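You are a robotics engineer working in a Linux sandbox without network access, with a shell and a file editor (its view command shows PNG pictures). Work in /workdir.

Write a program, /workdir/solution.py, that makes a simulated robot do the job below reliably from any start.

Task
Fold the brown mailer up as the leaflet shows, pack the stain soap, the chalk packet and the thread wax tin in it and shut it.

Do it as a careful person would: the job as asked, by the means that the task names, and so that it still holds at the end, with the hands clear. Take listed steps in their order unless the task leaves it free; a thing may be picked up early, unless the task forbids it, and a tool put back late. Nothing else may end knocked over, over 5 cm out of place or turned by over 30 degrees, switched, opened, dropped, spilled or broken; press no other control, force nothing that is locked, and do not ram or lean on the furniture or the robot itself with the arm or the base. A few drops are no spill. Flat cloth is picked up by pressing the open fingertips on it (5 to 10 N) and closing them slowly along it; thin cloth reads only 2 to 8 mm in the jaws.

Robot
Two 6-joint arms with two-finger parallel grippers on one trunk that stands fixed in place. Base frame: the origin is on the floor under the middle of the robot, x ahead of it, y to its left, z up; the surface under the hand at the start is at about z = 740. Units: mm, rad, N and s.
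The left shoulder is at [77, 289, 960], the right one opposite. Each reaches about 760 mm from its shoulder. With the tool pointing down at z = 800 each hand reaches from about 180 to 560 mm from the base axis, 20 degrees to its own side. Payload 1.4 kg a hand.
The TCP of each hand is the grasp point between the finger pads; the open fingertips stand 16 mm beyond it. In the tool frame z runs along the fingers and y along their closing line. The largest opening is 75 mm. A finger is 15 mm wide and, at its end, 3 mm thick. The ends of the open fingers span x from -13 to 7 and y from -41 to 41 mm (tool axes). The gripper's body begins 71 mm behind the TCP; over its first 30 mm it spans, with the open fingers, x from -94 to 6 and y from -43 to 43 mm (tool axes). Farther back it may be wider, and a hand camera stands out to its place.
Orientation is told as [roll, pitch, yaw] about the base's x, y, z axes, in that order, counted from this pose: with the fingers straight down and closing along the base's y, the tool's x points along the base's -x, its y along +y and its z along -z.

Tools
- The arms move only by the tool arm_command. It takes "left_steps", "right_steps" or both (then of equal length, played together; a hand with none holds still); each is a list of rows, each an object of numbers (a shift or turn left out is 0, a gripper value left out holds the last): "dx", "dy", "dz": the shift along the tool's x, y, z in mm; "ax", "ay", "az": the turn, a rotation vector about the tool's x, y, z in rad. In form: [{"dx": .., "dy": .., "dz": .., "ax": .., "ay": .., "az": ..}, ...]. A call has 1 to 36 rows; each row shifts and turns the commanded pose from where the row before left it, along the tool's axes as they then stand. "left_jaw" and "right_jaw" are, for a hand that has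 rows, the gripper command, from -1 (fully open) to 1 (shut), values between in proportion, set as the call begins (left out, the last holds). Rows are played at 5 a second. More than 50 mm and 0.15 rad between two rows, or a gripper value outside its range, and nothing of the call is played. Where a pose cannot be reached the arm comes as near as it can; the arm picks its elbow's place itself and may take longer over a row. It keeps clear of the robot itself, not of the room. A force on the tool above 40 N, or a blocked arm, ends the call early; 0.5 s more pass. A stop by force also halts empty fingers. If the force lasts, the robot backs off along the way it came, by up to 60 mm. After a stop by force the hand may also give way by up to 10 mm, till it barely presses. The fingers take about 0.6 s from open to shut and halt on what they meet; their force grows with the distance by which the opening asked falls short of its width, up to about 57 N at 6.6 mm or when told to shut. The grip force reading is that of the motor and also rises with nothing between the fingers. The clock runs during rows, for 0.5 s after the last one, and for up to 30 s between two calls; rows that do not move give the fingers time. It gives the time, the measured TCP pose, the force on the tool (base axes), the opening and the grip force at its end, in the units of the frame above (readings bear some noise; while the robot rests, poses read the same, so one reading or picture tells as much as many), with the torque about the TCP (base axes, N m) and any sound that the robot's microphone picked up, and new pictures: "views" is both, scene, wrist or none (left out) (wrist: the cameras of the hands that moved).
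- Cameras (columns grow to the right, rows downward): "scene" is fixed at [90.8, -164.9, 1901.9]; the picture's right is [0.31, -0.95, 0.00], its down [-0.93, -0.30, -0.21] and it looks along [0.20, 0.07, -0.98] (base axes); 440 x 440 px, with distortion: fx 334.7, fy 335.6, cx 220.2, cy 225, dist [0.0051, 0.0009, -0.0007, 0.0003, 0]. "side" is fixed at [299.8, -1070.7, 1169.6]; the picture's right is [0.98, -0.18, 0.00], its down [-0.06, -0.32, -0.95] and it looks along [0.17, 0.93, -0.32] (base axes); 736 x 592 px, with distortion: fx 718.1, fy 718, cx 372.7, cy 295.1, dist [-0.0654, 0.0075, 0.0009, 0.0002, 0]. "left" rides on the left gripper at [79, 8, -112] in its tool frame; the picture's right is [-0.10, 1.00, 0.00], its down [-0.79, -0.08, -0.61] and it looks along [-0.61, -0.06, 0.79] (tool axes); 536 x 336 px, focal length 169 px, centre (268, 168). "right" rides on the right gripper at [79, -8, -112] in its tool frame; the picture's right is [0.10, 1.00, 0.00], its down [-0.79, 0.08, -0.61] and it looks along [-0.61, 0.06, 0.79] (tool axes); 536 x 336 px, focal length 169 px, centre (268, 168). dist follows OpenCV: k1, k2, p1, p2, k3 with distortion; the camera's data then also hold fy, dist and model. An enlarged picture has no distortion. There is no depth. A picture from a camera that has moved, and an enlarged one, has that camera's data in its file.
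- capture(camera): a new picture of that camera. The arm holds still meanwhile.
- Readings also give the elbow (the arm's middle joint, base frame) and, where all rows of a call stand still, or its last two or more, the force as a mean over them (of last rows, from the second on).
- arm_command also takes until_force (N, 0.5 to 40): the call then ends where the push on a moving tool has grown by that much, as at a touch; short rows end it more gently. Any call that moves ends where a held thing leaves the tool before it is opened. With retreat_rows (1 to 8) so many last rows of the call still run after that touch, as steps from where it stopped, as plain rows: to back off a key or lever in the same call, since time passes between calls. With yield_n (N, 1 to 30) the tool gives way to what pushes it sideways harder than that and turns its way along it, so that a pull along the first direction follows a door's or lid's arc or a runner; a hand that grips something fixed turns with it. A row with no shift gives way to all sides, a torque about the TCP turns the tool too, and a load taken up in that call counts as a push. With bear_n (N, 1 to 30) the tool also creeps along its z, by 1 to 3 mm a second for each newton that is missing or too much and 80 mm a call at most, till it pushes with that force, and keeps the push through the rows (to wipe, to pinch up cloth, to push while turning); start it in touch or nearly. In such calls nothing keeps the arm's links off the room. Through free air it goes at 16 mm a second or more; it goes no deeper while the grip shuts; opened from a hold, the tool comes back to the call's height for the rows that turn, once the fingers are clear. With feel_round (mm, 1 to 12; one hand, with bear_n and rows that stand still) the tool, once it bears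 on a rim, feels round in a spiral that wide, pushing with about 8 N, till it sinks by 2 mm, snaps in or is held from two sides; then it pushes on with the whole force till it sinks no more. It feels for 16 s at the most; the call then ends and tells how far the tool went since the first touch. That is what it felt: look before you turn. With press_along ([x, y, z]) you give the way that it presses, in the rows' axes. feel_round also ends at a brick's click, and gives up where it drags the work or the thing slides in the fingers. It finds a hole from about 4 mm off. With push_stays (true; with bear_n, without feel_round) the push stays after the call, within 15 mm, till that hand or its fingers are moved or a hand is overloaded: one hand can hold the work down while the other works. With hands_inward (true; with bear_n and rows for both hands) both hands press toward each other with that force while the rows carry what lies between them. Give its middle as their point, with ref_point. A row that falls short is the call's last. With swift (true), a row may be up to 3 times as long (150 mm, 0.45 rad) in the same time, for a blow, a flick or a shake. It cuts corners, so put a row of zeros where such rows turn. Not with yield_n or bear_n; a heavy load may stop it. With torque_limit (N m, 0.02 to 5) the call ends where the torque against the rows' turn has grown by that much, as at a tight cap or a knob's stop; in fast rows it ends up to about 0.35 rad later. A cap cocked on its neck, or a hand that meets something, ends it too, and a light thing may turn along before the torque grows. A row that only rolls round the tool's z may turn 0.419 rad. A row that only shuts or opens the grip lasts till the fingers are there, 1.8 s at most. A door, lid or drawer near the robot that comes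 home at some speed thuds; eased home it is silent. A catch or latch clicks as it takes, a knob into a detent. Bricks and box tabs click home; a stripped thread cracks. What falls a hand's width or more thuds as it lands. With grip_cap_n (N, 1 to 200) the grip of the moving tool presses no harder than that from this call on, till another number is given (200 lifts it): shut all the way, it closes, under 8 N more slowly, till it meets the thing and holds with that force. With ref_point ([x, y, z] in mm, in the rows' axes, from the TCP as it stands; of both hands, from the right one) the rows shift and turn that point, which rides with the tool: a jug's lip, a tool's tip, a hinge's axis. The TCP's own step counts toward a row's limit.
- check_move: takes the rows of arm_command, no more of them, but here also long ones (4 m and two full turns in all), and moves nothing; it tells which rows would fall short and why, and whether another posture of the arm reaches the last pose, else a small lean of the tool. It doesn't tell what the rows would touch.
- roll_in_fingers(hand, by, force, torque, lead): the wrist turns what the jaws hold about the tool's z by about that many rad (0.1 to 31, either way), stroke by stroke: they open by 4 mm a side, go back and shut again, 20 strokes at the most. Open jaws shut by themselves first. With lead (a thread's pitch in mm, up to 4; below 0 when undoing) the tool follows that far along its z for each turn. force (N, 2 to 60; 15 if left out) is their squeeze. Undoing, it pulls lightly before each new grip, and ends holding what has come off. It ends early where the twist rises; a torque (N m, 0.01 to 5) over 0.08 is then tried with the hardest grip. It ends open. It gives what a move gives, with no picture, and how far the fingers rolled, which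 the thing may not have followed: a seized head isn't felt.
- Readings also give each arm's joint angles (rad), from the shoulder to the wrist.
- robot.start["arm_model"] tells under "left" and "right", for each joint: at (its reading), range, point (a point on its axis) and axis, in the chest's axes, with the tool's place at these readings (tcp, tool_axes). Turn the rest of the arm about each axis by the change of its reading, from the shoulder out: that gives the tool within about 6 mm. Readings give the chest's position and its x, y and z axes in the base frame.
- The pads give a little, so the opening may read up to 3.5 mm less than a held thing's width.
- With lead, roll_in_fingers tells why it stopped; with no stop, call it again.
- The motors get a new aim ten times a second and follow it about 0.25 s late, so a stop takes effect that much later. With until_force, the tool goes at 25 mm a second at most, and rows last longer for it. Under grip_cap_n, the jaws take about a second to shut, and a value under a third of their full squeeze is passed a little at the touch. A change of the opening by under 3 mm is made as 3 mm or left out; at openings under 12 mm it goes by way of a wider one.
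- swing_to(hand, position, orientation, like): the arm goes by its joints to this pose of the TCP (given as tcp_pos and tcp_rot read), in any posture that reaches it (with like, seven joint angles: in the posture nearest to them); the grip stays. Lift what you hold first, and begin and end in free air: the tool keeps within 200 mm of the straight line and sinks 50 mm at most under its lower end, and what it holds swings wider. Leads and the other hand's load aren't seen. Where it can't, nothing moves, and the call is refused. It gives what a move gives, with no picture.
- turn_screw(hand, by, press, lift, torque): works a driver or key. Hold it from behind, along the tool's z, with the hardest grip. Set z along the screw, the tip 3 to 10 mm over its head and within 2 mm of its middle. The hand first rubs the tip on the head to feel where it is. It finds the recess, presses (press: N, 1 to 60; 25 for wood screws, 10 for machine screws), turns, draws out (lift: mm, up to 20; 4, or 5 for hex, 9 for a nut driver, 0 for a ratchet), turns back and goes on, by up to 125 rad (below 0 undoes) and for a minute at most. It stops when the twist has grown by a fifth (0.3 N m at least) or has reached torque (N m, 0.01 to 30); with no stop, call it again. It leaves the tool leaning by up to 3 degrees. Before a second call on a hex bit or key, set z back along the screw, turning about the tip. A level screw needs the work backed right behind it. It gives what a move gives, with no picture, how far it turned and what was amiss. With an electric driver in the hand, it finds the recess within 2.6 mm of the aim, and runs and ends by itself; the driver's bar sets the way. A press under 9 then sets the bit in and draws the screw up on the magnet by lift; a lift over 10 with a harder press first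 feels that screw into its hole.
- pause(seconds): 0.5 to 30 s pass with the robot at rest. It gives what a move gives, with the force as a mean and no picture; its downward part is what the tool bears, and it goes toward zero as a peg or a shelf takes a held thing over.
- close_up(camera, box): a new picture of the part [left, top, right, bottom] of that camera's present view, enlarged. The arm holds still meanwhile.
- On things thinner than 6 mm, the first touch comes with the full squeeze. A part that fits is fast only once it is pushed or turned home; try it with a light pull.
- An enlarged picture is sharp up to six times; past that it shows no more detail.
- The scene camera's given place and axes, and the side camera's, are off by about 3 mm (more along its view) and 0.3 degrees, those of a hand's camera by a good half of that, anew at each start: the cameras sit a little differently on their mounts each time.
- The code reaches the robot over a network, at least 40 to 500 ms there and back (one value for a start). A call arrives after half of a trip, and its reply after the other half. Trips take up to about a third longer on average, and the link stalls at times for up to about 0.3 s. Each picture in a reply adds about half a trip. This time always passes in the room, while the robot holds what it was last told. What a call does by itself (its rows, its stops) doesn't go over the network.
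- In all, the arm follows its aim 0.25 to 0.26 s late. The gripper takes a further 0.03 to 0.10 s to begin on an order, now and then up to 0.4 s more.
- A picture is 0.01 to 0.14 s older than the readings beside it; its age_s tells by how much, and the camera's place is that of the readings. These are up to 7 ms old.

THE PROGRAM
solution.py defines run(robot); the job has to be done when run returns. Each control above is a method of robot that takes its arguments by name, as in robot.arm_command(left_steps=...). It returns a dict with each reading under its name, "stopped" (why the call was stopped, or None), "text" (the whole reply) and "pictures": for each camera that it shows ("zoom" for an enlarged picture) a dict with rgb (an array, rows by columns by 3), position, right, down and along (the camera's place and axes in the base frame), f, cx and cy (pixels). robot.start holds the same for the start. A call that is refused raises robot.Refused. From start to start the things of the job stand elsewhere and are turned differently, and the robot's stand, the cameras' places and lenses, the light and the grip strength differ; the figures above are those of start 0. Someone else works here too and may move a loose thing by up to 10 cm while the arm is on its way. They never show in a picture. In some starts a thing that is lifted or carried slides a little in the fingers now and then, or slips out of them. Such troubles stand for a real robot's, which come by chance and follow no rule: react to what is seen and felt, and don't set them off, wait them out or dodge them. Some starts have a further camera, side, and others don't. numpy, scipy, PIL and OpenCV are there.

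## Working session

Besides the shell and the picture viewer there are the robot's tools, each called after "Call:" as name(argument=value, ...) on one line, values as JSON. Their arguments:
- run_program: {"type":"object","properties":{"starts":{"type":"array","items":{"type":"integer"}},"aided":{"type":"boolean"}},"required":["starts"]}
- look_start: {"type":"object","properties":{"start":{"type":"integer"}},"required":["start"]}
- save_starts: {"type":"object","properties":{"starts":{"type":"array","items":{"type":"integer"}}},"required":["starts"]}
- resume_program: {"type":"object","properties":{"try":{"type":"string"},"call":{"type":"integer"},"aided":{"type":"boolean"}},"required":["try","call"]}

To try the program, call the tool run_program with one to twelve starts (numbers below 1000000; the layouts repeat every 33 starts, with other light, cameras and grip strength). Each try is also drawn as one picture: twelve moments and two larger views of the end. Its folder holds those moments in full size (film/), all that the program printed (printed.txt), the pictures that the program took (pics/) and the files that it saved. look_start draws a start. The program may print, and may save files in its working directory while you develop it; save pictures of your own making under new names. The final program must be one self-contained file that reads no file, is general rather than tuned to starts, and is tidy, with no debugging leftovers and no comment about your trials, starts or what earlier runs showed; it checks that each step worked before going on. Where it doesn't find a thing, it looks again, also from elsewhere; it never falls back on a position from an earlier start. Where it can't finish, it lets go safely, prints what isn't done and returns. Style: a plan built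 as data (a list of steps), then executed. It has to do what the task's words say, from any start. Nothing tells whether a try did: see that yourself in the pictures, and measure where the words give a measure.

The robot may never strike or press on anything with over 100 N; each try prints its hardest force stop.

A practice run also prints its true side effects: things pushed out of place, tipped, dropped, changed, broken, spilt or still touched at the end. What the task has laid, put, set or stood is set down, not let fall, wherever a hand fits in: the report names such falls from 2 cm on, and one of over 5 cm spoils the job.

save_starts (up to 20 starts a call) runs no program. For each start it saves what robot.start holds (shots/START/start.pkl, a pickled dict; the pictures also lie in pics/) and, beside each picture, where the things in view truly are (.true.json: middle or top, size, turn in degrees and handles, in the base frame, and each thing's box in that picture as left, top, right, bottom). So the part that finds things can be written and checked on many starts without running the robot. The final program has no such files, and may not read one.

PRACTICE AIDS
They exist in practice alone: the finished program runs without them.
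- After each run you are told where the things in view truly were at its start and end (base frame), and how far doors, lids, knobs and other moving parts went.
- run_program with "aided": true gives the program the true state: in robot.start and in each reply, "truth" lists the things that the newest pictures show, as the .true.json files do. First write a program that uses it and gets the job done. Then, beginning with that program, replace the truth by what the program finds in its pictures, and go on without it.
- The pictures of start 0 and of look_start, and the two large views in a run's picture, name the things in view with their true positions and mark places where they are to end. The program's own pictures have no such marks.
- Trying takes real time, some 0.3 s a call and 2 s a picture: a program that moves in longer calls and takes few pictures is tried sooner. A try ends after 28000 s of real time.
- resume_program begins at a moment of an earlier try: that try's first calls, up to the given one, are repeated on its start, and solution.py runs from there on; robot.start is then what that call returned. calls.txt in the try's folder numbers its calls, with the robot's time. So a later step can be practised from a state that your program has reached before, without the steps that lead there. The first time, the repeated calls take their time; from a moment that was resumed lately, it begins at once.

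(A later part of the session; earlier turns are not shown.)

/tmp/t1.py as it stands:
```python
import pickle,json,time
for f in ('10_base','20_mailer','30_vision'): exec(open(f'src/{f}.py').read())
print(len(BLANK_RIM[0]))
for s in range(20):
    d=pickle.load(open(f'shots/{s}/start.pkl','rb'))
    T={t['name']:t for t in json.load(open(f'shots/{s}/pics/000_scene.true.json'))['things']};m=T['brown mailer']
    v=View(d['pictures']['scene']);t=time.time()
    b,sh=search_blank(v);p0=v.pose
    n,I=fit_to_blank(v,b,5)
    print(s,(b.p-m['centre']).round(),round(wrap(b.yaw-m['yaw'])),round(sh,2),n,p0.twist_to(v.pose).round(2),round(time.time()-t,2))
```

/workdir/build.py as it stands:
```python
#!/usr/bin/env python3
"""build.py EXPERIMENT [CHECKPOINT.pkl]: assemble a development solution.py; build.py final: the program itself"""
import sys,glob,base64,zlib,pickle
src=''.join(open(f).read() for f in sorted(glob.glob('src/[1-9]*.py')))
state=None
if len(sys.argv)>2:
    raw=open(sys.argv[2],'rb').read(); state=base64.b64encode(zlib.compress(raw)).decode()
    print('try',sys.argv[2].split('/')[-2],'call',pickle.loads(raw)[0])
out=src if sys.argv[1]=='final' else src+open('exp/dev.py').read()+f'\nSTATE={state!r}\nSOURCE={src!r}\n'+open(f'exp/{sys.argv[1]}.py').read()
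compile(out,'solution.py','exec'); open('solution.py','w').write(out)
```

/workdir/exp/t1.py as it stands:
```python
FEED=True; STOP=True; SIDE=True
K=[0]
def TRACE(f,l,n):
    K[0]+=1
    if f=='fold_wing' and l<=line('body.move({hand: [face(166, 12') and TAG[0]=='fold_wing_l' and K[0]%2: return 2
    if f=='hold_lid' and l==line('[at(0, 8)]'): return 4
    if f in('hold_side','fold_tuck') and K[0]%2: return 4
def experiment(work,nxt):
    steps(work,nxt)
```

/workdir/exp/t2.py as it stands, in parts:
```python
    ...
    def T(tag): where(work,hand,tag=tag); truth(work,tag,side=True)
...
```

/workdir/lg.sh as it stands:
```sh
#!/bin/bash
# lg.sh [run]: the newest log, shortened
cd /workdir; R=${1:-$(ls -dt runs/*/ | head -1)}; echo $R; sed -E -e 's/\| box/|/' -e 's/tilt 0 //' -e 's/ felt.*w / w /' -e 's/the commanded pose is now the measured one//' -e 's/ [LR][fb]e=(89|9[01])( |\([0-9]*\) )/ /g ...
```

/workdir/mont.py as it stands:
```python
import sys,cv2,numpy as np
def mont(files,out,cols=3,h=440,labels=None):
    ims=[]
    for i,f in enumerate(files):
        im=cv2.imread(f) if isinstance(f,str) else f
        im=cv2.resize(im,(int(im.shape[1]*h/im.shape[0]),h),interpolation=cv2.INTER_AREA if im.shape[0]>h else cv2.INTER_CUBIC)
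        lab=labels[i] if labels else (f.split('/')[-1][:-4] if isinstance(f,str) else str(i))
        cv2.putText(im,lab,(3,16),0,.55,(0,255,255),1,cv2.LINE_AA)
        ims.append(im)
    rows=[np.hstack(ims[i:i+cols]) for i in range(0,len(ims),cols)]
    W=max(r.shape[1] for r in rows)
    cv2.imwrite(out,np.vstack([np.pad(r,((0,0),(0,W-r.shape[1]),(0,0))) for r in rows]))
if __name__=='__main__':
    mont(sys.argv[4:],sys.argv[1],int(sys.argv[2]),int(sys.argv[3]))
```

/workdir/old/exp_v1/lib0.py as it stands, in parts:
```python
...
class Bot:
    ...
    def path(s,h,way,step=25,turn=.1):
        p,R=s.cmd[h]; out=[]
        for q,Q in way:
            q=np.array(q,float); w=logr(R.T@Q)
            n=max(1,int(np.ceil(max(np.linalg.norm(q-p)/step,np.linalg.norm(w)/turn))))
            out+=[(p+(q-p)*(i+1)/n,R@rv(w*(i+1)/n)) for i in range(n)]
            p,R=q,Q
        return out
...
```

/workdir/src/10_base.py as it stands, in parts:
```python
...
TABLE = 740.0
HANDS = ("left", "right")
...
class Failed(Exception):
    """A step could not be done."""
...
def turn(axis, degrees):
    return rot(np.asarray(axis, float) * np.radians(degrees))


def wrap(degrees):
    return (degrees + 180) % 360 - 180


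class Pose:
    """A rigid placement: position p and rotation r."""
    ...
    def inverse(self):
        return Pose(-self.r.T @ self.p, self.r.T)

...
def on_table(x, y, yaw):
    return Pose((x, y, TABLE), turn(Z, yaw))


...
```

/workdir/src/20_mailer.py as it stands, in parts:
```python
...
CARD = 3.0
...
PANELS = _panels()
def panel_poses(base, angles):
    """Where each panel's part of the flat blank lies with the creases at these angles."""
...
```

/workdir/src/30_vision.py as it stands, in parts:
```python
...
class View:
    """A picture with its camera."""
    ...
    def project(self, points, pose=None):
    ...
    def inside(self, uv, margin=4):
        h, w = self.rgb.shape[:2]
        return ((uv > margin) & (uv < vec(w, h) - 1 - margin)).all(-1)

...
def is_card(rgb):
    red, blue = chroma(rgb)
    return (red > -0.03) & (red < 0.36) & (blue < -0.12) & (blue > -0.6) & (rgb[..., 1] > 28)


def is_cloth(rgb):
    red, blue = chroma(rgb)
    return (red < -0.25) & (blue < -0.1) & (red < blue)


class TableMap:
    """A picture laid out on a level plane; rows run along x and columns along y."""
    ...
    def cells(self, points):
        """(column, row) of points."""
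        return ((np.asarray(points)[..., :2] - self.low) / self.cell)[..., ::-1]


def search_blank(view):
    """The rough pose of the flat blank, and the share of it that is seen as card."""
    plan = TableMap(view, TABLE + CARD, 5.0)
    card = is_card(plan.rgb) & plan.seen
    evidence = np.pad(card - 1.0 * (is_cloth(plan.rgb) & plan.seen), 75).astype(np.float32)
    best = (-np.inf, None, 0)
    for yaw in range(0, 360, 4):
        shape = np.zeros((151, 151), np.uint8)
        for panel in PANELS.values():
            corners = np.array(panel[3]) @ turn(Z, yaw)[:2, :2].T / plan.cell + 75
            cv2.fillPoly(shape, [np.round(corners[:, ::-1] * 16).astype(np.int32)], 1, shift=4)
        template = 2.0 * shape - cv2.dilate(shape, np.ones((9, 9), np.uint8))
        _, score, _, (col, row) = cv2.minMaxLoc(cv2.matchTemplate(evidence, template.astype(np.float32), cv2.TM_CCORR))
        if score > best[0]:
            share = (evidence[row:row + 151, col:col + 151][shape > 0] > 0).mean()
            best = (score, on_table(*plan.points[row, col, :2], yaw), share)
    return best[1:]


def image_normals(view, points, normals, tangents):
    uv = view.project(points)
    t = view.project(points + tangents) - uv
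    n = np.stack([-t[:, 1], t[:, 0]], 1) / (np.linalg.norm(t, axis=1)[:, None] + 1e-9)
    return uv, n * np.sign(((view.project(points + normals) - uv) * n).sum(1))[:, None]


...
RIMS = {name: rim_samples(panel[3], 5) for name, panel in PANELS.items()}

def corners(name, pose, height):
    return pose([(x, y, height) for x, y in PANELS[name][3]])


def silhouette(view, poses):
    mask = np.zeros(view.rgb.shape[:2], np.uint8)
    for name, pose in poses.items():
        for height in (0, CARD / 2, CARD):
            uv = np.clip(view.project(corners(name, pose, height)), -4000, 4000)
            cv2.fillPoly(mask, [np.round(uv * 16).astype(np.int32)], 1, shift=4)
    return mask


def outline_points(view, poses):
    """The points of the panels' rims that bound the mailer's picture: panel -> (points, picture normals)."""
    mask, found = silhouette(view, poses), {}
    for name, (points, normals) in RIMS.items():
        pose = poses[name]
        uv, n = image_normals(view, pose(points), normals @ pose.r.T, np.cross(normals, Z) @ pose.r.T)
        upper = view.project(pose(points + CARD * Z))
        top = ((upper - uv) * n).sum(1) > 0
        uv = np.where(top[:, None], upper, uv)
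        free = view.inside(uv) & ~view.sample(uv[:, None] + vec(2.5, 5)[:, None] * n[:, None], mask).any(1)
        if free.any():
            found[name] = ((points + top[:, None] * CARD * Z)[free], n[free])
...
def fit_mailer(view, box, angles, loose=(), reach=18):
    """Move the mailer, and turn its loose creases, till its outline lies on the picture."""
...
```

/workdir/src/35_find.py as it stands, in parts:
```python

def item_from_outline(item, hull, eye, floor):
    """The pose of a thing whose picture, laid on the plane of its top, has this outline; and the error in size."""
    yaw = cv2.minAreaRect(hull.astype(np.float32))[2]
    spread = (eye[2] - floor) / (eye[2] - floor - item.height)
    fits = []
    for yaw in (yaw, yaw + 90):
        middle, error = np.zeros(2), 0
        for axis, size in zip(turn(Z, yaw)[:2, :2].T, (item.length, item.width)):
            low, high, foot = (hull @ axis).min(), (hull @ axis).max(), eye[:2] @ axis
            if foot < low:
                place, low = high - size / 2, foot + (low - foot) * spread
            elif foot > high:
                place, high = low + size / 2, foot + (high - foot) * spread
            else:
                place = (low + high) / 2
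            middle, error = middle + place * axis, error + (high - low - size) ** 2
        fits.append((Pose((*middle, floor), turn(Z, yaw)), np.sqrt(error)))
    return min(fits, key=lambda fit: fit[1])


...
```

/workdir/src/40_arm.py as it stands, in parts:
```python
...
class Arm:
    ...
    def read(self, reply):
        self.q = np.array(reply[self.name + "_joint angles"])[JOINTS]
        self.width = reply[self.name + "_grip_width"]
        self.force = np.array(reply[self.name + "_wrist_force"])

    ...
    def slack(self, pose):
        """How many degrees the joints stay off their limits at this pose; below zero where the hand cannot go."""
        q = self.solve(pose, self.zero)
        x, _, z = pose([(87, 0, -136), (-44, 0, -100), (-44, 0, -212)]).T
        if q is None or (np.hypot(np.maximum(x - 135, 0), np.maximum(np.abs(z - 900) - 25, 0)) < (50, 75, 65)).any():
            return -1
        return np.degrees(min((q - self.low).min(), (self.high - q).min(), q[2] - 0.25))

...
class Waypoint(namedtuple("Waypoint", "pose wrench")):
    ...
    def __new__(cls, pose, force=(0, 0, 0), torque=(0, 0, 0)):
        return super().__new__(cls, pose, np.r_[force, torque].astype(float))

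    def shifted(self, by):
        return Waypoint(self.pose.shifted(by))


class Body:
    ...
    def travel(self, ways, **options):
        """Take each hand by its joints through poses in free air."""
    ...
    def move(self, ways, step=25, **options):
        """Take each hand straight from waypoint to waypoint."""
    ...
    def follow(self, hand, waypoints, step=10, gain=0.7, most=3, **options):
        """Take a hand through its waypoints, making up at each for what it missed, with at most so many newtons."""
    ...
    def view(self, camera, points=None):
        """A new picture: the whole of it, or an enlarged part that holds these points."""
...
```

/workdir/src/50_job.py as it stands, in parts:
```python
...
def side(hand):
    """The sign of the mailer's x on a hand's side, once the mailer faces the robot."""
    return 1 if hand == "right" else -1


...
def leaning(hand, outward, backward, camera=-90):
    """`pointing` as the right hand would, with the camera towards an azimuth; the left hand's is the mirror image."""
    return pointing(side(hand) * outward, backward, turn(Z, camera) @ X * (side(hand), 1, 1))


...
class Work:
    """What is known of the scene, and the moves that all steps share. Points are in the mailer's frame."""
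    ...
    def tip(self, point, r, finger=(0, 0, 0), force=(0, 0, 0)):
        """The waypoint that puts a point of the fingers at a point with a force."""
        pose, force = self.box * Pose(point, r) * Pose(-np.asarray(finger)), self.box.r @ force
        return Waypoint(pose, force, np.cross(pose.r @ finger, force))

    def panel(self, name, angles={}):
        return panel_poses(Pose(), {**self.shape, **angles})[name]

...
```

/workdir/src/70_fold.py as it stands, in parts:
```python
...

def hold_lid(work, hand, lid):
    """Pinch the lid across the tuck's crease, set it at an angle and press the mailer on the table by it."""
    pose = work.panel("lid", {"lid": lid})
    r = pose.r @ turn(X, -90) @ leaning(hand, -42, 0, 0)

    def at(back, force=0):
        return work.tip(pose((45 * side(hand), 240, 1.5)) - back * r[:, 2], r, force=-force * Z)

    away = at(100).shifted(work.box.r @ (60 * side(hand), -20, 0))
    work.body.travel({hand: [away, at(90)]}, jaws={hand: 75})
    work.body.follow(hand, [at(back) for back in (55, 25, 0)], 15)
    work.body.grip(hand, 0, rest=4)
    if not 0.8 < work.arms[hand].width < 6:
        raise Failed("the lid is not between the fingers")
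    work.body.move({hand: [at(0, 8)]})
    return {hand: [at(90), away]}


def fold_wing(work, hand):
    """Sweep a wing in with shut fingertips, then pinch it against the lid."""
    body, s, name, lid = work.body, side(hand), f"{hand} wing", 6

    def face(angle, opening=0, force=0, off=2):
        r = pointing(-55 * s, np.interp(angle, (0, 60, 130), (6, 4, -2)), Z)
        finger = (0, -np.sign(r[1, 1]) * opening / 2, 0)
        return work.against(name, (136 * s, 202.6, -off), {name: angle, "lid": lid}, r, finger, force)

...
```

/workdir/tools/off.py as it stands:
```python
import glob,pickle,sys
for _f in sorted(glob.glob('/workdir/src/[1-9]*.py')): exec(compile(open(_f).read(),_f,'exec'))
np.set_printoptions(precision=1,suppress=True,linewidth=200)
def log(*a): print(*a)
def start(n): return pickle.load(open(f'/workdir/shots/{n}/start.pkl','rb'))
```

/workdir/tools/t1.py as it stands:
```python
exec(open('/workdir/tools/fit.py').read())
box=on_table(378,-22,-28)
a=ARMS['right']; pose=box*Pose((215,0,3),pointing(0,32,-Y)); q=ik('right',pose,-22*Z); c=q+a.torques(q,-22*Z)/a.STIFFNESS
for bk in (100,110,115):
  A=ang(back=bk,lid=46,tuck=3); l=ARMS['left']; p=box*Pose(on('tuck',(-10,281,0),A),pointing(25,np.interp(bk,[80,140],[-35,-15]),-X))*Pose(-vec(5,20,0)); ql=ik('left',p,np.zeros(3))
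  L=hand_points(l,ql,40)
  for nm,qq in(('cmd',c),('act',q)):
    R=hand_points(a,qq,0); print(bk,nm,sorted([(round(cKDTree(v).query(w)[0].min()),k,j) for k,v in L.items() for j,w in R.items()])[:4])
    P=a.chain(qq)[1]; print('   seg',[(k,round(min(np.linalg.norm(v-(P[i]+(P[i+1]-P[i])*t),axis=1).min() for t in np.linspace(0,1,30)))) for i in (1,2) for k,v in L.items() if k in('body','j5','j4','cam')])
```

```bash
cd /workdir; R=runs/075_start14; cat $R/calls.txt | tail -9 | cut -c1-200; python3 mont.py v/a.png 2 500 $R/s*.jpg
```

```text
483 1004.7 s close_up
484 1005.3 s close_up
485 1008.6 s arm_command
486 1010.1 s arm_command
487 1011.6 s arm_command
488 1012.8 s arm_command
489 1015.3 s arm_command
490 1015.7 s close_up
491 1016.4 s close_up
```

View /workdir/v/a.png

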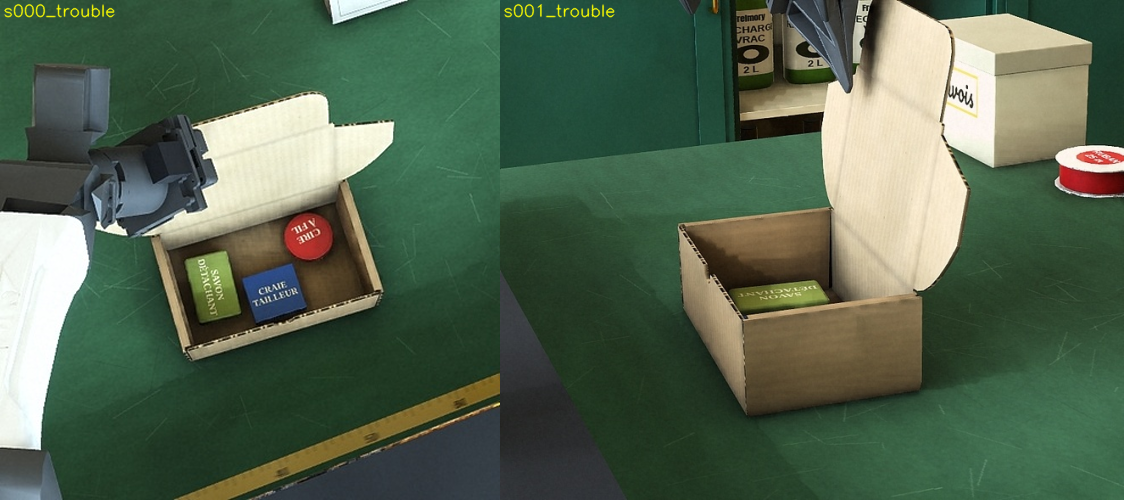

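```bash
cd /workdir; python3 - <<'EOF'
p='src/70_fold.py'; s=open(p).read()
a=s.index('def hold_lid'); b=s.index('def fold_wing')
s=s[:a]+'''def hold_lid(work, hand, lid):
    """Pinch the lid across the tuck's crease, set it at an angle and press the mailer on the table by it."""
    body, s, first = work.body, side(hand), work.shape["lid"]

    def at(angle, back=0, force=0):
        pose = work.panel("lid", {"lid": angle})
        r = turn(X, max(angle, 2)) @ leaning(hand, -42, 0, 0)
        return work.tip(pose((s * (45 + back), 240 + back, 1.5)), r, force=-force * Z)

    away = at(lid, 70).shifted(work.box.r @ (60 * s, -20, 0))
    body.travel({hand: [away, at(first, 68)]}, jaws={hand: 75})
    body.follow(hand, [at(first, back) for back in (55, 25, 0)], 15)
    body.move({hand: [at(lid)]}, 4, jaws={hand: 0}, rest=3)
    if not 0.8 < work.arms[hand].width < 6:
        raise Failed("the lid is not between the fingers")
    body.move({hand: [at(lid, force=8)]})
    return {hand: [at(lid - 5, 68), away]}


'''+s[b:]
open(p,'w').write(s)
EOF
sed -i 's/\[at(0, 8)\]/[at(lid, force=8)]/' exp/t1.py
cat > /tmp/s.py <<'EOF'
import sys; sys.path.insert(0,'tools')
from off import *
class R: pass
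r=R(); r.start=start(14); w=Work(r); w.shape.update(back=90)
for bx in (375,395,425):
    w.box=on_table(bx,0,-90)
    print(bx,[[round(min(w.arms[h].slack(w.tip(w.panel('lid',{'lid':lid})((side(h)*(45+b),240+b,1.5)),turn(X,max(lid,2))@leaning(h,-42,0,0)).pose) for h in HANDS)) for b in (0,68)] for lid in (-15,-9,0,6)])
EOF
python3 /tmp/s.py; python3 build.py t1 runs/073_start14/ck_fold_wing_r.pkl
```

```text
375 [[41, 18], [42, 20], [45, 23], [52, 31]]
395 [[38, 13], [39, 16], [42, 20], [49, 29]]
425 [[31, -1], [33, 9], [36, 15], [45, 25]]
try 073_start14 call 484
```

Call:
resume_program(try="073_start14", call=484, aided=true)

```text
start 14: the program ran to its end; ended at 1221 s after 148 calls; force stops 0; side effects: none; picture: runs/076_start14/film.png
truly, at the start (base frame, mm): brown mailer middle [464.0, -52.0, 741.0], turned 4.0 degrees; stain soap middle [251.0, 278.0, 749.0], turned -108.0 degrees; brown mailer inside top [464.0, -48.0, 743.0], turned 4.0 degrees; chalk packet middle [346.0, 364.0, 748.0], turned -63.0 degrees; thread wax tin middle [315.0, -324.0, 748.0], turned 17.0 degrees; brown mailer left lid wing middle [334.0, 131.0, 741.0], turned to 0.0 degrees (shut 90.0, open 0.0); brown mailer left front ear middle [343.0, -154.0, 741.0], turned to -0.0 degrees (shut 90.0, open 0.0); brown mailer left back ear middle [331.0, 35.0, 741.0], turned to 0.0 degrees (shut 90.0, open 0.0); brown mailer left wall top middle [288.0, -63.0, 741.0], turned to 0.0 degrees (shut 90.0, open 0.0); brown mailer left outer wall middle [326.0, -60.0, 741.0], turned to 0.0 degrees (shut 90.0, open 0.0); brown mailer left inner wall middle [251.0, -65.0, 741.0], turned to 0.0 degrees (shut 90.0, open 0.0); brown mailer lid middle [452.0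, 138.0, 741.0], turned to -0.0 degrees (shut 90.0, open 0.0); brown mailer tuck flap middle [446.0, 229.0, 741.0], turned to -0.0 degrees (shut 90.0, open 0.0); brown mailer back wall middle [458.0, 44.0, 741.0], turned to -0.0 degrees (shut 90.0, open 0.0); brown mailer front wall middle [470.0, -147.0, 741.0], turned to 0.0 degrees (shut 90.0, open 0.0); brown mailer right lid wing middle [570.0, 146.0, 741.0], turned to 0.0 degrees (shut 90.0, open 0.0)
truly, at the end (base frame, mm): brown mailer middle [385.0, -4.0, 741.0], turned -92.0 degrees; stain soap middle [385.0, 56.0, 752.0], turned 173.0 degrees; brown mailer inside top [389.0, -5.0, 743.0], turned -92.0 degrees; chalk packet middle [355.0, -3.0, 751.0], turned -92.0 degrees; thread wax tin middle [401.0, -59.0, 751.0], turned 96.0 degrees; brown mailer right wall top middle [381.0, -105.0, 811.0], turned to 88.5 degrees (shut 90.0, open 0.0); brown mailer left wall top middle [389.0, 96.0, 811.0], turned to 86.3 degrees (shut 90.0, open 0.0); brown mailer right front ear middle [347.0, -103.0, 775.0], turned to 89.5 degrees (shut 90.0, open 0.0); brown mailer right outer wall middle [381.0, -108.0, 776.0], turned to 89.6 degrees (shut 90.0, open 0.0); brown mailer right lid wing middle [383.0, -96.0, 782.0], turned to 91.0 degrees (shut 90.0, open 0.0); brown mailer right inner wall middle [382.0, -101.0, 777.0], turned to 90.9 degrees (shut 90.0, open 0.0); brown mailer left outer wall middle [389.0, 99.0, 776.0], turned to 89.6 degrees (shut 90.0, open 0.0); brown mailer left lid wing middle [390.0, 86.0, 782.0], turned to 92.7 degrees (shut 90.0, open 0.0); brown mailer left inner wall middle [389.0, 92.0, 777.0], turned to 93.1 degrees (shut 90.0, open 0.0); brown mailer left back ear middle [422.0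, 94.0, 774.0], turned to 89.6 degrees (shut 90.0, open 0.0); brown mailer lid middle [386.0, -4.0, 808.0], turned to 91.3 degrees (shut 90.0, open 0.0)
truly, parts that move: brown mailer left lid wing turns from 90 (shut) to 0 (open) degrees: 0 at the start, 0 to 168 on the way, 92.7 at the end; brown mailer left front ear turns from 90 (shut) to 0 (open) degrees: -0 at the start, -0 to 89.5 on the way, 89.5 at the end; brown mailer left back ear turns from 90 (shut) to 0 (open) degrees: 0 at the start, 0 to 90 on the way, 89.6 at the end; brown mailer left wall top turns from 90 (shut) to 0 (open) degrees: 0 at the start, 0 to 86.3 on the way, 86.3 at the end; brown mailer left outer wall turns from 90 (shut) to 0 (open) degrees: 0 at the start, 0 to 90.4 on the way, 89.6 at the end; brown mailer left inner wall turns from 90 (shut) to 0 (open) degrees: 0 at the start, 0 to 93.1 on the way, 93.1 at the end; brown mailer lid turns from 90 (shut) to 0 (open) degrees: -0 at the start, -17.6 to 91.4 on the way, 91.3 at the end; brown mailer tuck flap turns from 90 (shut) to 0 (open) degrees: -0 at the start, -0.8 to 124.4 on the way, 88.3 at the end
```

```bash
cd /workdir; NOITEM=1 ./lg.sh
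```

```text
runs/076_start14/
    490 hold_lid:1486 l tip [-46.9  55.8 175.4] miss [-1.9  2.7 -4.2] read [ 1.  -4.4 -7.3] w 2.2
[492] hold_lid1486: front=89 back=91 lid=5(-6) tuck=0 | 390 -3 -91 err -9.1 -0.1 -0.9
[523] fold_wing_r: front=90 back=92 lid=-3(2) Rwing=91 tuck=-0 | 385 -2 -92 err -2.7 -0.2 0.1
    529 hold_lid:1486 r tip [ 46.5  54.6 173.5] miss [ 1.5  1.4 -6.1] read [ 0.2 -4.9 -8.5] w 2.2
[531] hold_lid1486: front=90 back=91 lid=5(-3) Rwing=91 tuck=1 | 389 -3 -93 err -6.7 0.8 1.1
    533 fold_wing:1503 l tip [-141.6   75.6  135.9] miss [-5.6 -4.2 -8.5] read [ 2.3 -5.5  1.1] w 0.0
[534] fold_wing1503: back=91 lid=5(-3) Rwing=91 tuck=0 | 389 -3 -93 err -6.7 0.8 1.1
    536 fold_wing:1503 l tip [-138.7   58.1  139.3] miss [-2.7 -1.8 -3.4] read [ 2.8 -4.7  2.5] w 0.0
[537] fold_wing1503: back=91 lid=5(-3) Lwing=8(0) Rwing=91 tuck=0 | 389 -3 -93 err -6.7 0.8 1.1
    539 fold_wing:1503 l tip [-132.4   35.8  137.6] miss [-0.5 -1.8 -3.1] read [ 3.  -5.4  3. ] w 0.0
[540] fold_wing1503: back=91 lid=4(-3) Lwing=35(0) Rwing=91 tuck=0 | 388 -3 -93 err -5.7 0.8 1.1
    542 fold_wing:1503 l tip [-116.2   19.3  143. ] miss [ 1.  -1.2  3.8] read [ 3.8 -5.8  1.8] w 0.0
[543] fold_wing1503: back=91 lid=4(-3) Lwing=62(0) Rwing=91 tuck=0 | 388 -3 -93 err -5.7 0.8 1.1
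    545 fold_wing:1505 l tip [-105.6   26.2  145.9] miss [1.8 0.9 7.2] read [ 1.2  3.6 -0.3] w 20.0
[546] fold_wing1505: back=91 lid=4(-3) Lwing=78(0) Rwing=91 tuck=0 | 388 -3 -93 err -5.7 0.8 1.1
    548 fold_wing:1505 l tip [-105.2   43.3  144.3] miss [ 2.8 -0.9  5.6] read [ 0.4  5.  -2.1] w 58.0
[549] fold_wing1505: back=91 lid=4(-3) Lwing=79(0) Rwing=91 tuck=0 | 388 -3 -93 err -5.7 0.8 1.1
    551 fold_wing:1507 l tip [-83.4  38.7 144.5] miss [1.  0.2 6. ] read [ 2.8 -2.1 -0.4] w 49.9
[552] fold_wing1507: back=91 lid=4(-3) Lwing=105(0) Rwing=91 tuck=0 | 388 -3 -93 err -5.7 0.8 1.1
    554 fold_wing:1507 l tip [-66.5  45.7 138.2] miss [-3.   5.  -1.2] read [ 3.3  5.9 -1.6] w 35.1
[555] fold_wing1507: back=91 lid=4(-3) Lwing=134(0) Rwing=91 tuck=0 | 388 -3 -93 err -5.7 0.8 1.1
    557 fold_wing:1508 l tip [-53.6  51.  135.3] miss [-3.5  0.5 -5.9] read [ 2.8  5.5 -1.5] w 12.2
[558] fold_wing1508: back=91 lid=4(-3) Lwing=168(0) Rwing=91 tuck=0 | 386 -4 -92 err -3.7 1.8 0.1
[571] fold_wing_l: front=90 back=92 lid=-3(2) Lwing=93 Rwing=91 tuck=0 | 385 -3 -92 err -3.0 -0.9 -0.1
    572 hold_side:1525 l tip [-130.2   -7.5  113.5] miss [-3.2 -7.5 -3.5] read [-0.8 -0.1 -2.4] w 0.0
[574] hold_side1525: front=90 back=91 lid=-3 Lwing=93 Rwing=91 tuck=0 | 385 -3 -92 err -3.0 -0.9 -0.1
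    576 hold_side:1526 l tip [-103.6   -0.7   84.6] miss [-1.6 -0.7 -1.4] read [ 1.3 -1.4 -2.5] w 0.0
[578] hold_side1526: front=90 back=91 lid=-3 Lwing=93 Rwing=91 tuck=0 | 385 -3 -92 err -3.0 -0.9 -0.1
    580 hold_side:1527 l tip [-98.1  -0.3  75.5] miss [ 3.9 -0.3  3.5] read [  1.5  -1.4 -23.6] w 0.0
[582] hold_side1527: front=90 back=91 lid=-3 Lwing=93 Rwing=91 tuck=0 | 385 -3 -92 err -3.0 -0.9 -0.1
    584 fold_tuck:1541 r tip [ 42.6  44.2 265.6] miss [-2.4 -4.4 -1.1] read [ 0.6  0.2 -2.2] w 69.7
[586] fold_tuck1541: front=90 back=91 lid=-3 Lwing=93 Rwing=91 tuck=0 | 385 -4 -92 err -3.0 0.1 -0.1
    588 fold_tuck:1541 r tip [ 45.4  68.7 223. ] miss [ 0.4 -0.8 -0.5] read [ 0.1  0.1 -1.9] w 69.7
[590] fold_tuck1541: front=90 back=91 lid=-3 Lwing=93 Rwing=91 tuck=0 | 385 -4 -92 err -3.0 0.1 -0.1
    592 fold_tuck:1545 r tip [ 45.9  76.8 188.8] miss [0.9 0.8 1. ] read [-1.4  0.6 -2.6] w 2.0
[594] fold_tuck1545: front=90 back=88 lid=-17(-3) Lwing=93 Rwing=91 tuck=98(1) | 385 -4 -92 err -3.0 0.1 -0.1
    596 fold_tuck:1547 r tip [ 42.9  50.4 206.8] miss [-2.1  0.4 -3.7] read [-1.1  0.4  2.1] w 40.0
[598] fold_tuck1547: front=90 back=90 lid=-5 Lwing=93 Rwing=91 tuck=52(1) | 385 -4 -92 err -3.0 0.1 -0.1
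[632] shut_lid_r: front=90 back=92 lid=91 Lwing=93 Rwing=91 | 385 -4 -92 err -4.1 -0.7 -0.1
END calls 632
```

```bash
cd /workdir; R=runs/076_start14; python3 mont.py v/a.png 2 300 $(ls $R/s*.jpg | tail -2)
```

```text
(no output)
```

View /workdir/v/a.png

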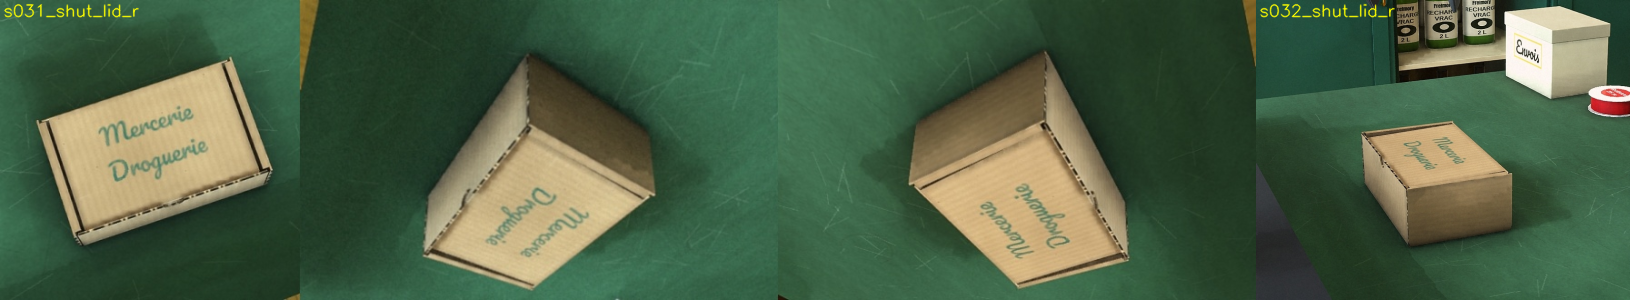

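```bash
cd /workdir; cp -r src old/src_076; python3 - <<'EOF'
p='src/30_vision.py'; s=open(p).read()
a=s.index('def search_blank'); b=s.index('def image_normals')
s=s[:a]+'''def corners(name, pose, height):
    return pose([(x, y, height) for x, y in PANELS[name][3]])


def search_mailer(view, near, angles, turning, reach):
    """The mailer's rough pose, within so many degrees and mm of another, and the share of it that is seen as card."""
    plan, eye = TableMap(view, TABLE + CARD, 5.0, near.p[:2] - 375 - reach, near.p[:2] + 376 + reach), view.pose.p
    evidence = (plan.seen * (is_card(plan.rgb) - 1.0 * is_cloth(plan.rgb))).astype(np.float32)
    best = (-np.inf, None, 0)
    for yaw in near.yaw + np.arange(-turning, turning + 1, 4):
        shape = np.zeros((151, 151), np.uint8)
        for name, pose in panel_poses(on_table(*near.p[:2], yaw), angles).items():
            rays = corners(name, pose, CARD) - eye
            shadow = eye + rays * (TABLE + CARD - eye[2]) / rays[:, 2:]
            cv2.fillPoly(shape, [np.round((plan.cells(shadow) - reach / plan.cell) * 16).astype(np.int32)], 1, shift=4)
        template = 2.0 * shape - cv2.dilate(shape, np.ones((9, 9), np.uint8))
        _, score, _, (col, row) = cv2.minMaxLoc(cv2.matchTemplate(evidence, template.astype(np.float32), cv2.TM_CCORR))
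        if score > best[0]:
            share = (evidence[row:row + 151, col:col + 151][shape > 0] > 0).mean()
            best = (score, on_table(*plan.points[row + 75, col + 75, :2], yaw), share)
    return best[1:]


'''+s[b:]
s=s.replace('''def corners(name, pose, height):
    return pose([(x, y, height) for x, y in PANELS[name][3]])


def silhouette''','''def silhouette''')
a=s.index('def item_from_outline')
rest=s[a:]; s=s[:a].rstrip()+'\n'
open(p,'w').write(s)
p='src/35_find.py'; t=open(p).read()
print(t[:200]); print(rest[:100])
EOF
grep -n "item_from_outline\|^RIMS\|def corners" src/*.py; ls runs/*/look_*.pkl | cut -d/ -f2 | uniq -c
```

```text
src/30_vision.py:128:RIMS = {name: rim_samples(panel[3], 5) for name, panel in PANELS.items()}
src/30_vision.py:131:def corners(name, pose, height):
src/35_find.py:3:def item_from_outline(item, hull, eye, floor):
src/35_find.py:36:            found.append(item_from_outline(item, hull[:, 0, ::-1] + plan.low, view.pose.p, floor))
     17 058_start14
     18 059_start14
     13 059_start5
      9 059_start7
      1 062_start14
      1 063_start14
      7 064_start14
      1 066_start14
      1 068_start14
      2 072_start14
     13 073_start14
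      1 074_start14
      3 076_start14Traceback (most recent call last):
  File "<stdin>", line 32, in <module>
ValueError: substring not found
```

```bash
cd /workdir; python3 - <<'EOF'
p='src/30_vision.py'; s=open(p).read()
a=s.index('def search_blank'); b=s.index('def image_normals')
s=s[:a]+'''def corners(name, pose, height):
    return pose([(x, y, height) for x, y in PANELS[name][3]])


def search_mailer(view, near, angles, turning, reach):
    """The mailer's rough pose, within so many degrees and mm of another, and the share of it that is seen as card."""
    plan, eye = TableMap(view, TABLE + CARD, 5.0, near.p[:2] - 375 - reach, near.p[:2] + 376 + reach), view.pose.p
    evidence = (plan.seen * (is_card(plan.rgb) - 1.0 * is_cloth(plan.rgb))).astype(np.float32)
    best = (-np.inf, None, 0)
    for yaw in near.yaw + np.arange(-turning, turning + 1, 4):
        shape = np.zeros((151, 151), np.uint8)
        for name, pose in panel_poses(on_table(*near.p[:2], yaw), angles).items():
            rays = corners(name, pose, CARD) - eye
            shadow = eye + rays * (TABLE + CARD - eye[2]) / rays[:, 2:]
            cv2.fillPoly(shape, [np.round((plan.cells(shadow) - reach / plan.cell) * 16).astype(np.int32)], 1, shift=4)
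        template = 2.0 * shape - cv2.dilate(shape, np.ones((9, 9), np.uint8))
        _, score, _, (col, row) = cv2.minMaxLoc(cv2.matchTemplate(evidence, template.astype(np.float32), cv2.TM_CCORR))
        if score > best[0]:
            share = (evidence[row:row + 151, col:col + 151][shape > 0] > 0).mean()
            best = (score, on_table(*plan.points[row + 75, col + 75, :2], yaw), share)
    return best[1:]


'''+s[b:]
s=s.replace('''def corners(name, pose, height):
    return pose([(x, y, height) for x, y in PANELS[name][3]])


def silhouette''','''def silhouette''')
s=s.replace('''    return (red > -0.03) & (red < 0.36) & (blue < -0.12) & (blue > -0.6) & (rgb[..., 1] > 28)''','''    glare = np.clip((rgb[..., 1] - 200) / 400, 0, 0.11)
    return (red > -0.03) & (red < 0.36) & (blue < glare - 0.12) & (blue > -0.6) & (rgb[..., 1] > 28)''')
open(p,'w').write(s)
open('src/32_shape.py','w').write('''

class Witness:
    """Judges how well a shape of the mailer explains one picture: by card and cloth, and by the panels' edges."""

    FLAT = np.zeros((500, 520), np.int8) - 1
    for number, panel in enumerate(PANELS.values()):
        cv2.fillPoly(FLAT, [np.round(np.array(panel[3]) + (260, 160)).astype(np.int32)], number)
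    OWNER = np.concatenate([np.full(len(points[::2]), i) for i, (points, _) in enumerate(RIMS.values())])
    POINTS, NORMALS = (np.concatenate([rim[k][::2] for rim in RIMS.values()]) for k in (0, 1))

    def __init__(self, view, box, slack):
        self.view = view
        pixel = view.pose.inverse()(box.p + 50 * Z)[2] / view.focal[0]
        cloth = is_cloth(view.smooth)
        table = cv2.morphologyEx(cloth.astype(np.uint8), cv2.MORPH_OPEN, np.ones((5, 5)))
        if table.any():
            cv2.fillConvexPoly(table, cv2.convexHull(cv2.findNonZero(table)), 1)
        self.region = (table * is_card(view.smooth) - 1.0 * cloth).astype(np.float32) * pixel ** 2
        light = np.log(cv2.GaussianBlur(view.smooth[..., 0], (0, 0), 0.5 / pixel) + 30)
        dx, dy = (cv2.Sobel(light, cv2.CV_32F, *order, scale=1 / 8 / pixel) for order in ((1, 0), (0, 1)))
        self.edges = []
        for angle in np.arange(12) * np.pi / 12:
            across, lengthwise = (np.abs(dx * np.cos(a) + dy * np.sin(a)) for a in (angle, angle + np.pi / 2))
            strength = np.clip((across - 0.5 * lengthwise) / EDGE, 0, 1).astype(np.float32)
            wide = cv2.dilate(strength, np.ones((int(slack / pixel) // 2 * 2 + 1,) * 2))
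            self.edges.append(cv2.GaussianBlur(wide, (0, 0), slack / pixel / 2))
        self.edges = np.array(self.edges)

    def score(self, poses):
        view = self.view
        p, r = np.array([pose.p for pose in poses.values()]), np.array([pose.r for pose in poses.values()])
        points = np.einsum("nij,nj->ni", r[self.OWNER], self.POINTS + CARD / 2 * Z) + p[self.OWNER]
        tangents = np.einsum("nij,nj->ni", r[self.OWNER], np.cross(self.NORMALS, Z))
        eye = (view.pose.p - p)[:, None] @ r
        rays = (points - view.pose.p) @ r
        t = (CARD / 2 - eye[..., 2]) / (rays[..., 2] + 1e-9)
        cells = np.clip(eye[..., :2] + t[..., None] * rays[..., :2] + (260, 160), 0, (519, 499)).astype(int)
        hidden = ((self.FLAT[cells[..., 1], cells[..., 0]] == np.arange(len(p))[:, None]) & (t > 0) & (t < 0.994)).any(0)
        uv = view.project(points)
        seen = view.inside(uv) & ~hidden
        du, dv = (view.project(points + tangents) - uv)[seen].T
        across = np.round(np.arctan2(du, -dv) * 12 / np.pi).astype(int) % 12
        edges = self.edges[across, *np.round(uv[seen]).astype(int).T[::-1]]
        return (edges - BASE).sum() + cv2.mean(self.region, silhouette(view, poses))[0] * 0 + self.cover(poses) / AREA

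    def cover(self, poses):
        return float(self.region[silhouette(self.view, poses) > 0].sum())


EDGE, BASE, AREA = 0.06, 0.45, 150


def fit_creases(witnesses, box, angles, loose):
    """The angles of the loose creases that best explain the pictures; of equally good ones, those nearest to the given."""
    def merit(trial):
        poses = panel_poses(box, trial)
        return sum(w.score(poses) for w in witnesses) - sum(min(abs(trial[n] - angles[n]), 40) for n in loose) / 12

    turns = [{name: 1} for name in loose] + [{PANELS[name][0]: 1, name: -1} for name in loose if PANELS[name][0] in loose]
    best = dict(angles)
    for steps in (np.arange(-120, 121, 5), np.arange(-15, 16, 2.5), np.arange(-3, 4)):
        for turning in turns:
            trials = [{**best, **{n: best[n] + step * sign for n, sign in turning.items()}} for step in steps]
            best = max((t for t in trials if all(-30 * (n in ("lid", "tuck")) - 3 <= t[n] <= 115 for n in turning)), key=merit, default=best)
    return best
''')
s=open('src/32_shape.py').read().replace(" + cv2.mean(self.region, silhouette(view, poses))[0] * 0",""); open('src/32_shape.py','w').write(s)
EOF
cat > tools/looks.py <<'EOF'
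import sys,time; sys.path.insert(0,'/workdir/tools')
import off; from off import *
def views_of(d):
    out=[]
    for v in d['views']:
        x=View.__new__(View); x.rgb=cv2.imdecode(v['png'],1); x.focal,x.centre,x.dist,x.pose=v['focal'],v['centre'],v['dist'],Pose(v['p'],v['r'])
        x.smooth=cv2.GaussianBlur(x.rgb.astype(np.float32),(0,0),0.7); out.append(x)
    return out
def load(pattern):
    for f in sorted(glob.glob(pattern)):
        d=pickle.load(open(f,'rb'))
        if d['before'] is not None: yield f,d
def draw(views,box,angles,path):
    ims=[]
    for v in views:
        im=v.rgb[:,:,::-1].copy()
        for n,p in panel_poses(box,angles).items(): cv2.polylines(im,[np.round(v.project(corners(n,p,1.5))*8).astype(np.int32)],True,(0,0,255),1,cv2.LINE_AA,3)
        ims.append(cv2.resize(im,(im.shape[1]*400//im.shape[0],400)))
    cv2.imwrite(path,np.hstack(ims))
EOF
cat > /tmp/e.py <<'EOF'
import sys; sys.path.insert(0,'tools')
from looks import *
LOOSE={'fold_front':['front'],'raise_back':['back','lid'],'fold_back':['front','back','lid'],'place_mailer':['front','back','lid'],'fold_ears_r':['front','back','lid','right back ear','right front ear'],'fold_ears_l':['front','back','lid','left back ear','left front ear'],'open_lid':['back','lid'],'roll_side_r':['right outer','lid'],'roll_side_l':['left outer','lid'],'pack_soap':['lid'],'fold_wing_r':['lid','right wing'],'fold_wing_l':['lid','left wing'],'shut_lid_r':['lid','tuck']}
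for f,d in load('runs/0[567]*/look_*.pkl'):
    if len(d['views'])<3 or d['tag'] not in LOOSE: continue
    V=views_of(d); p,yaw,shape,_=d['before']; loose=LOOSE[d['tag']]; t=time.time()
    box,share=search_mailer(V[0],on_table(*p[:2],yaw),shape,24,120)
    box,_,_=fit_mailer(V[0],box,shape,loose,18)
    W=[Witness(v,box,3) for v in V]
    A=fit_creases(W,box,shape,loose)
    box,_,sh=fit_mailer(V[0],box,A,loose,18)
    A=fit_creases(W,box,A,loose)
    m=d['truth'].get('brown mailer')
    print(f[5:8],d['tag'],' '.join(f"{n}={A[n]:.0f}/{d['angles'].get(n,np.nan):.0f}" for n in loose),'| err',np.r_[box.p[:2]-m['centre'][:2],wrap(box.yaw-m['yaw'])] if m else '','share %.2f %.2f %.1fs'%(share,sh,time.time()-t))
EOF
python3 /tmp/e.py
```

```text
Traceback (most recent call last):
  File "/tmp/e.py", line 4, in <module>
    for f,d in load('runs/0[567]*/look_*.pkl'):
               ~~~~^^^^^^^^^^^^^^^^^^^^^^^^^^^
  File "/workdir/tools/looks.py", line 12, in load
    if d['before'] is not None: yield f,d
       ~^^^^^^^^^^
KeyError: 'before'
```

```bash
cd /workdir; sed -i "s/if d\['before'\] is not None/if d.get('before') is not None/" tools/looks.py; python3 /tmp/e.py
```

```text
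059 fold_front front=82/82 | err [-3.4 -0.5 -0.2] share 0.96 0.86 0.9s
059 raise_back back=45/43 lid=23/25 | err [-3.1  0.2 -0.3] share 0.97 0.77 2.1s
059 fold_back front=76/75 back=88/88 lid=28/27 | err [-3.3 -0.1 -0.2] share 0.96 0.80 2.7s
059 place_mailer front=69/76 back=86/nan lid=21/nan | err [-2.8  0.3  0. ] share 0.97 0.87 2.6s
059 fold_ears_r front=76/78 back=74/72 lid=22/nan right back ear=79/78 right front ear=80/80 | err [-3.4  0.  -0. ] share 0.95 0.86 5.0s
059 fold_ears_l front=78/78 back=77/76 lid=22/nan left back ear=78/80 left front ear=80/81 | err [-3.1 -0.9  0. ] share 0.94 0.86 4.9s
059 open_lid back=81/80 lid=-10/nan | err [-2.5 -0.5 -0.2] share 0.96 0.87 2.2s
059 roll_side_r right outer=48/52 lid=-24/nan | err [-3.1 -0.7 -0.4] share 0.95 0.73 1.6s
062 roll_side_r right outer=48/51 lid=-21/nan | err [-3.6 -0.3 -0.3] share 0.96 0.73 1.6s
063 roll_side_r right outer=90/90 lid=-18/nan | err [-3.1 -0.5 -0.5] share 0.97 0.80 1.6s
064 roll_side_r right outer=89/90 lid=-6/nan | err [-4.2 -0.2 -0.2] share 0.96 0.74 1.7s
064 roll_side_l left outer=89/90 lid=-12/nan | err [-2.9 -0.3 -0.1] share 0.99 0.55 1.6s
064 pack_soap lid=-12/nan | err [-2.8 -0.4 -0.1] share 0.92 0.54 1.0s
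068 roll_side_r right outer=49/51 lid=-21/nan | err [-2.8 -0.3 -0.4] share 0.96 0.72 1.7s
072 roll_side_r right outer=89/90 lid=-12/nan | err [-2.7  0.1  0.3] share 0.97 0.73 1.7s
072 roll_side_l left outer=90/90 lid=-10/nan | err [-3.  -0.4 -0. ] share 0.98 0.76 1.7s
073 pack_soap lid=-10/nan | err [-3.9 -0.4 -0.1] share 0.91 0.71 1.0s
073 fold_wing_r lid=-1/nan right wing=96/91 | err [-3.6 -0.7  0.4] share 0.70 0.62 2.3s
073 fold_wing_l lid=3/nan left wing=35/32 | err [-3.5 -0.2 -0.4] share 0.64 0.58 2.3s
073 shut_lid_r lid=0/nan tuck=98/26 | err [-2.7  0.2 -0.1] share 0.68 0.43 2.6s
074 fold_wing_l lid=4/2 left wing=26/22 | err [-2.6 -0.9  0. ] share 0.62 0.54 2.2s
076 fold_wing_r lid=0/-3 right wing=94/91 | err [-2.8 -0.2  0.1] share 0.78 0.60 2.2s
076 fold_wing_l lid=-0/-3 left wing=95/93 | err [-3.1 -0.9 -0.1] share 0.77 0.60 2.3s
076 shut_lid_r lid=94/91 tuck=94/nan | err [-3.7 -0.7 -0.1] share 0.90 0.52 2.1s
```

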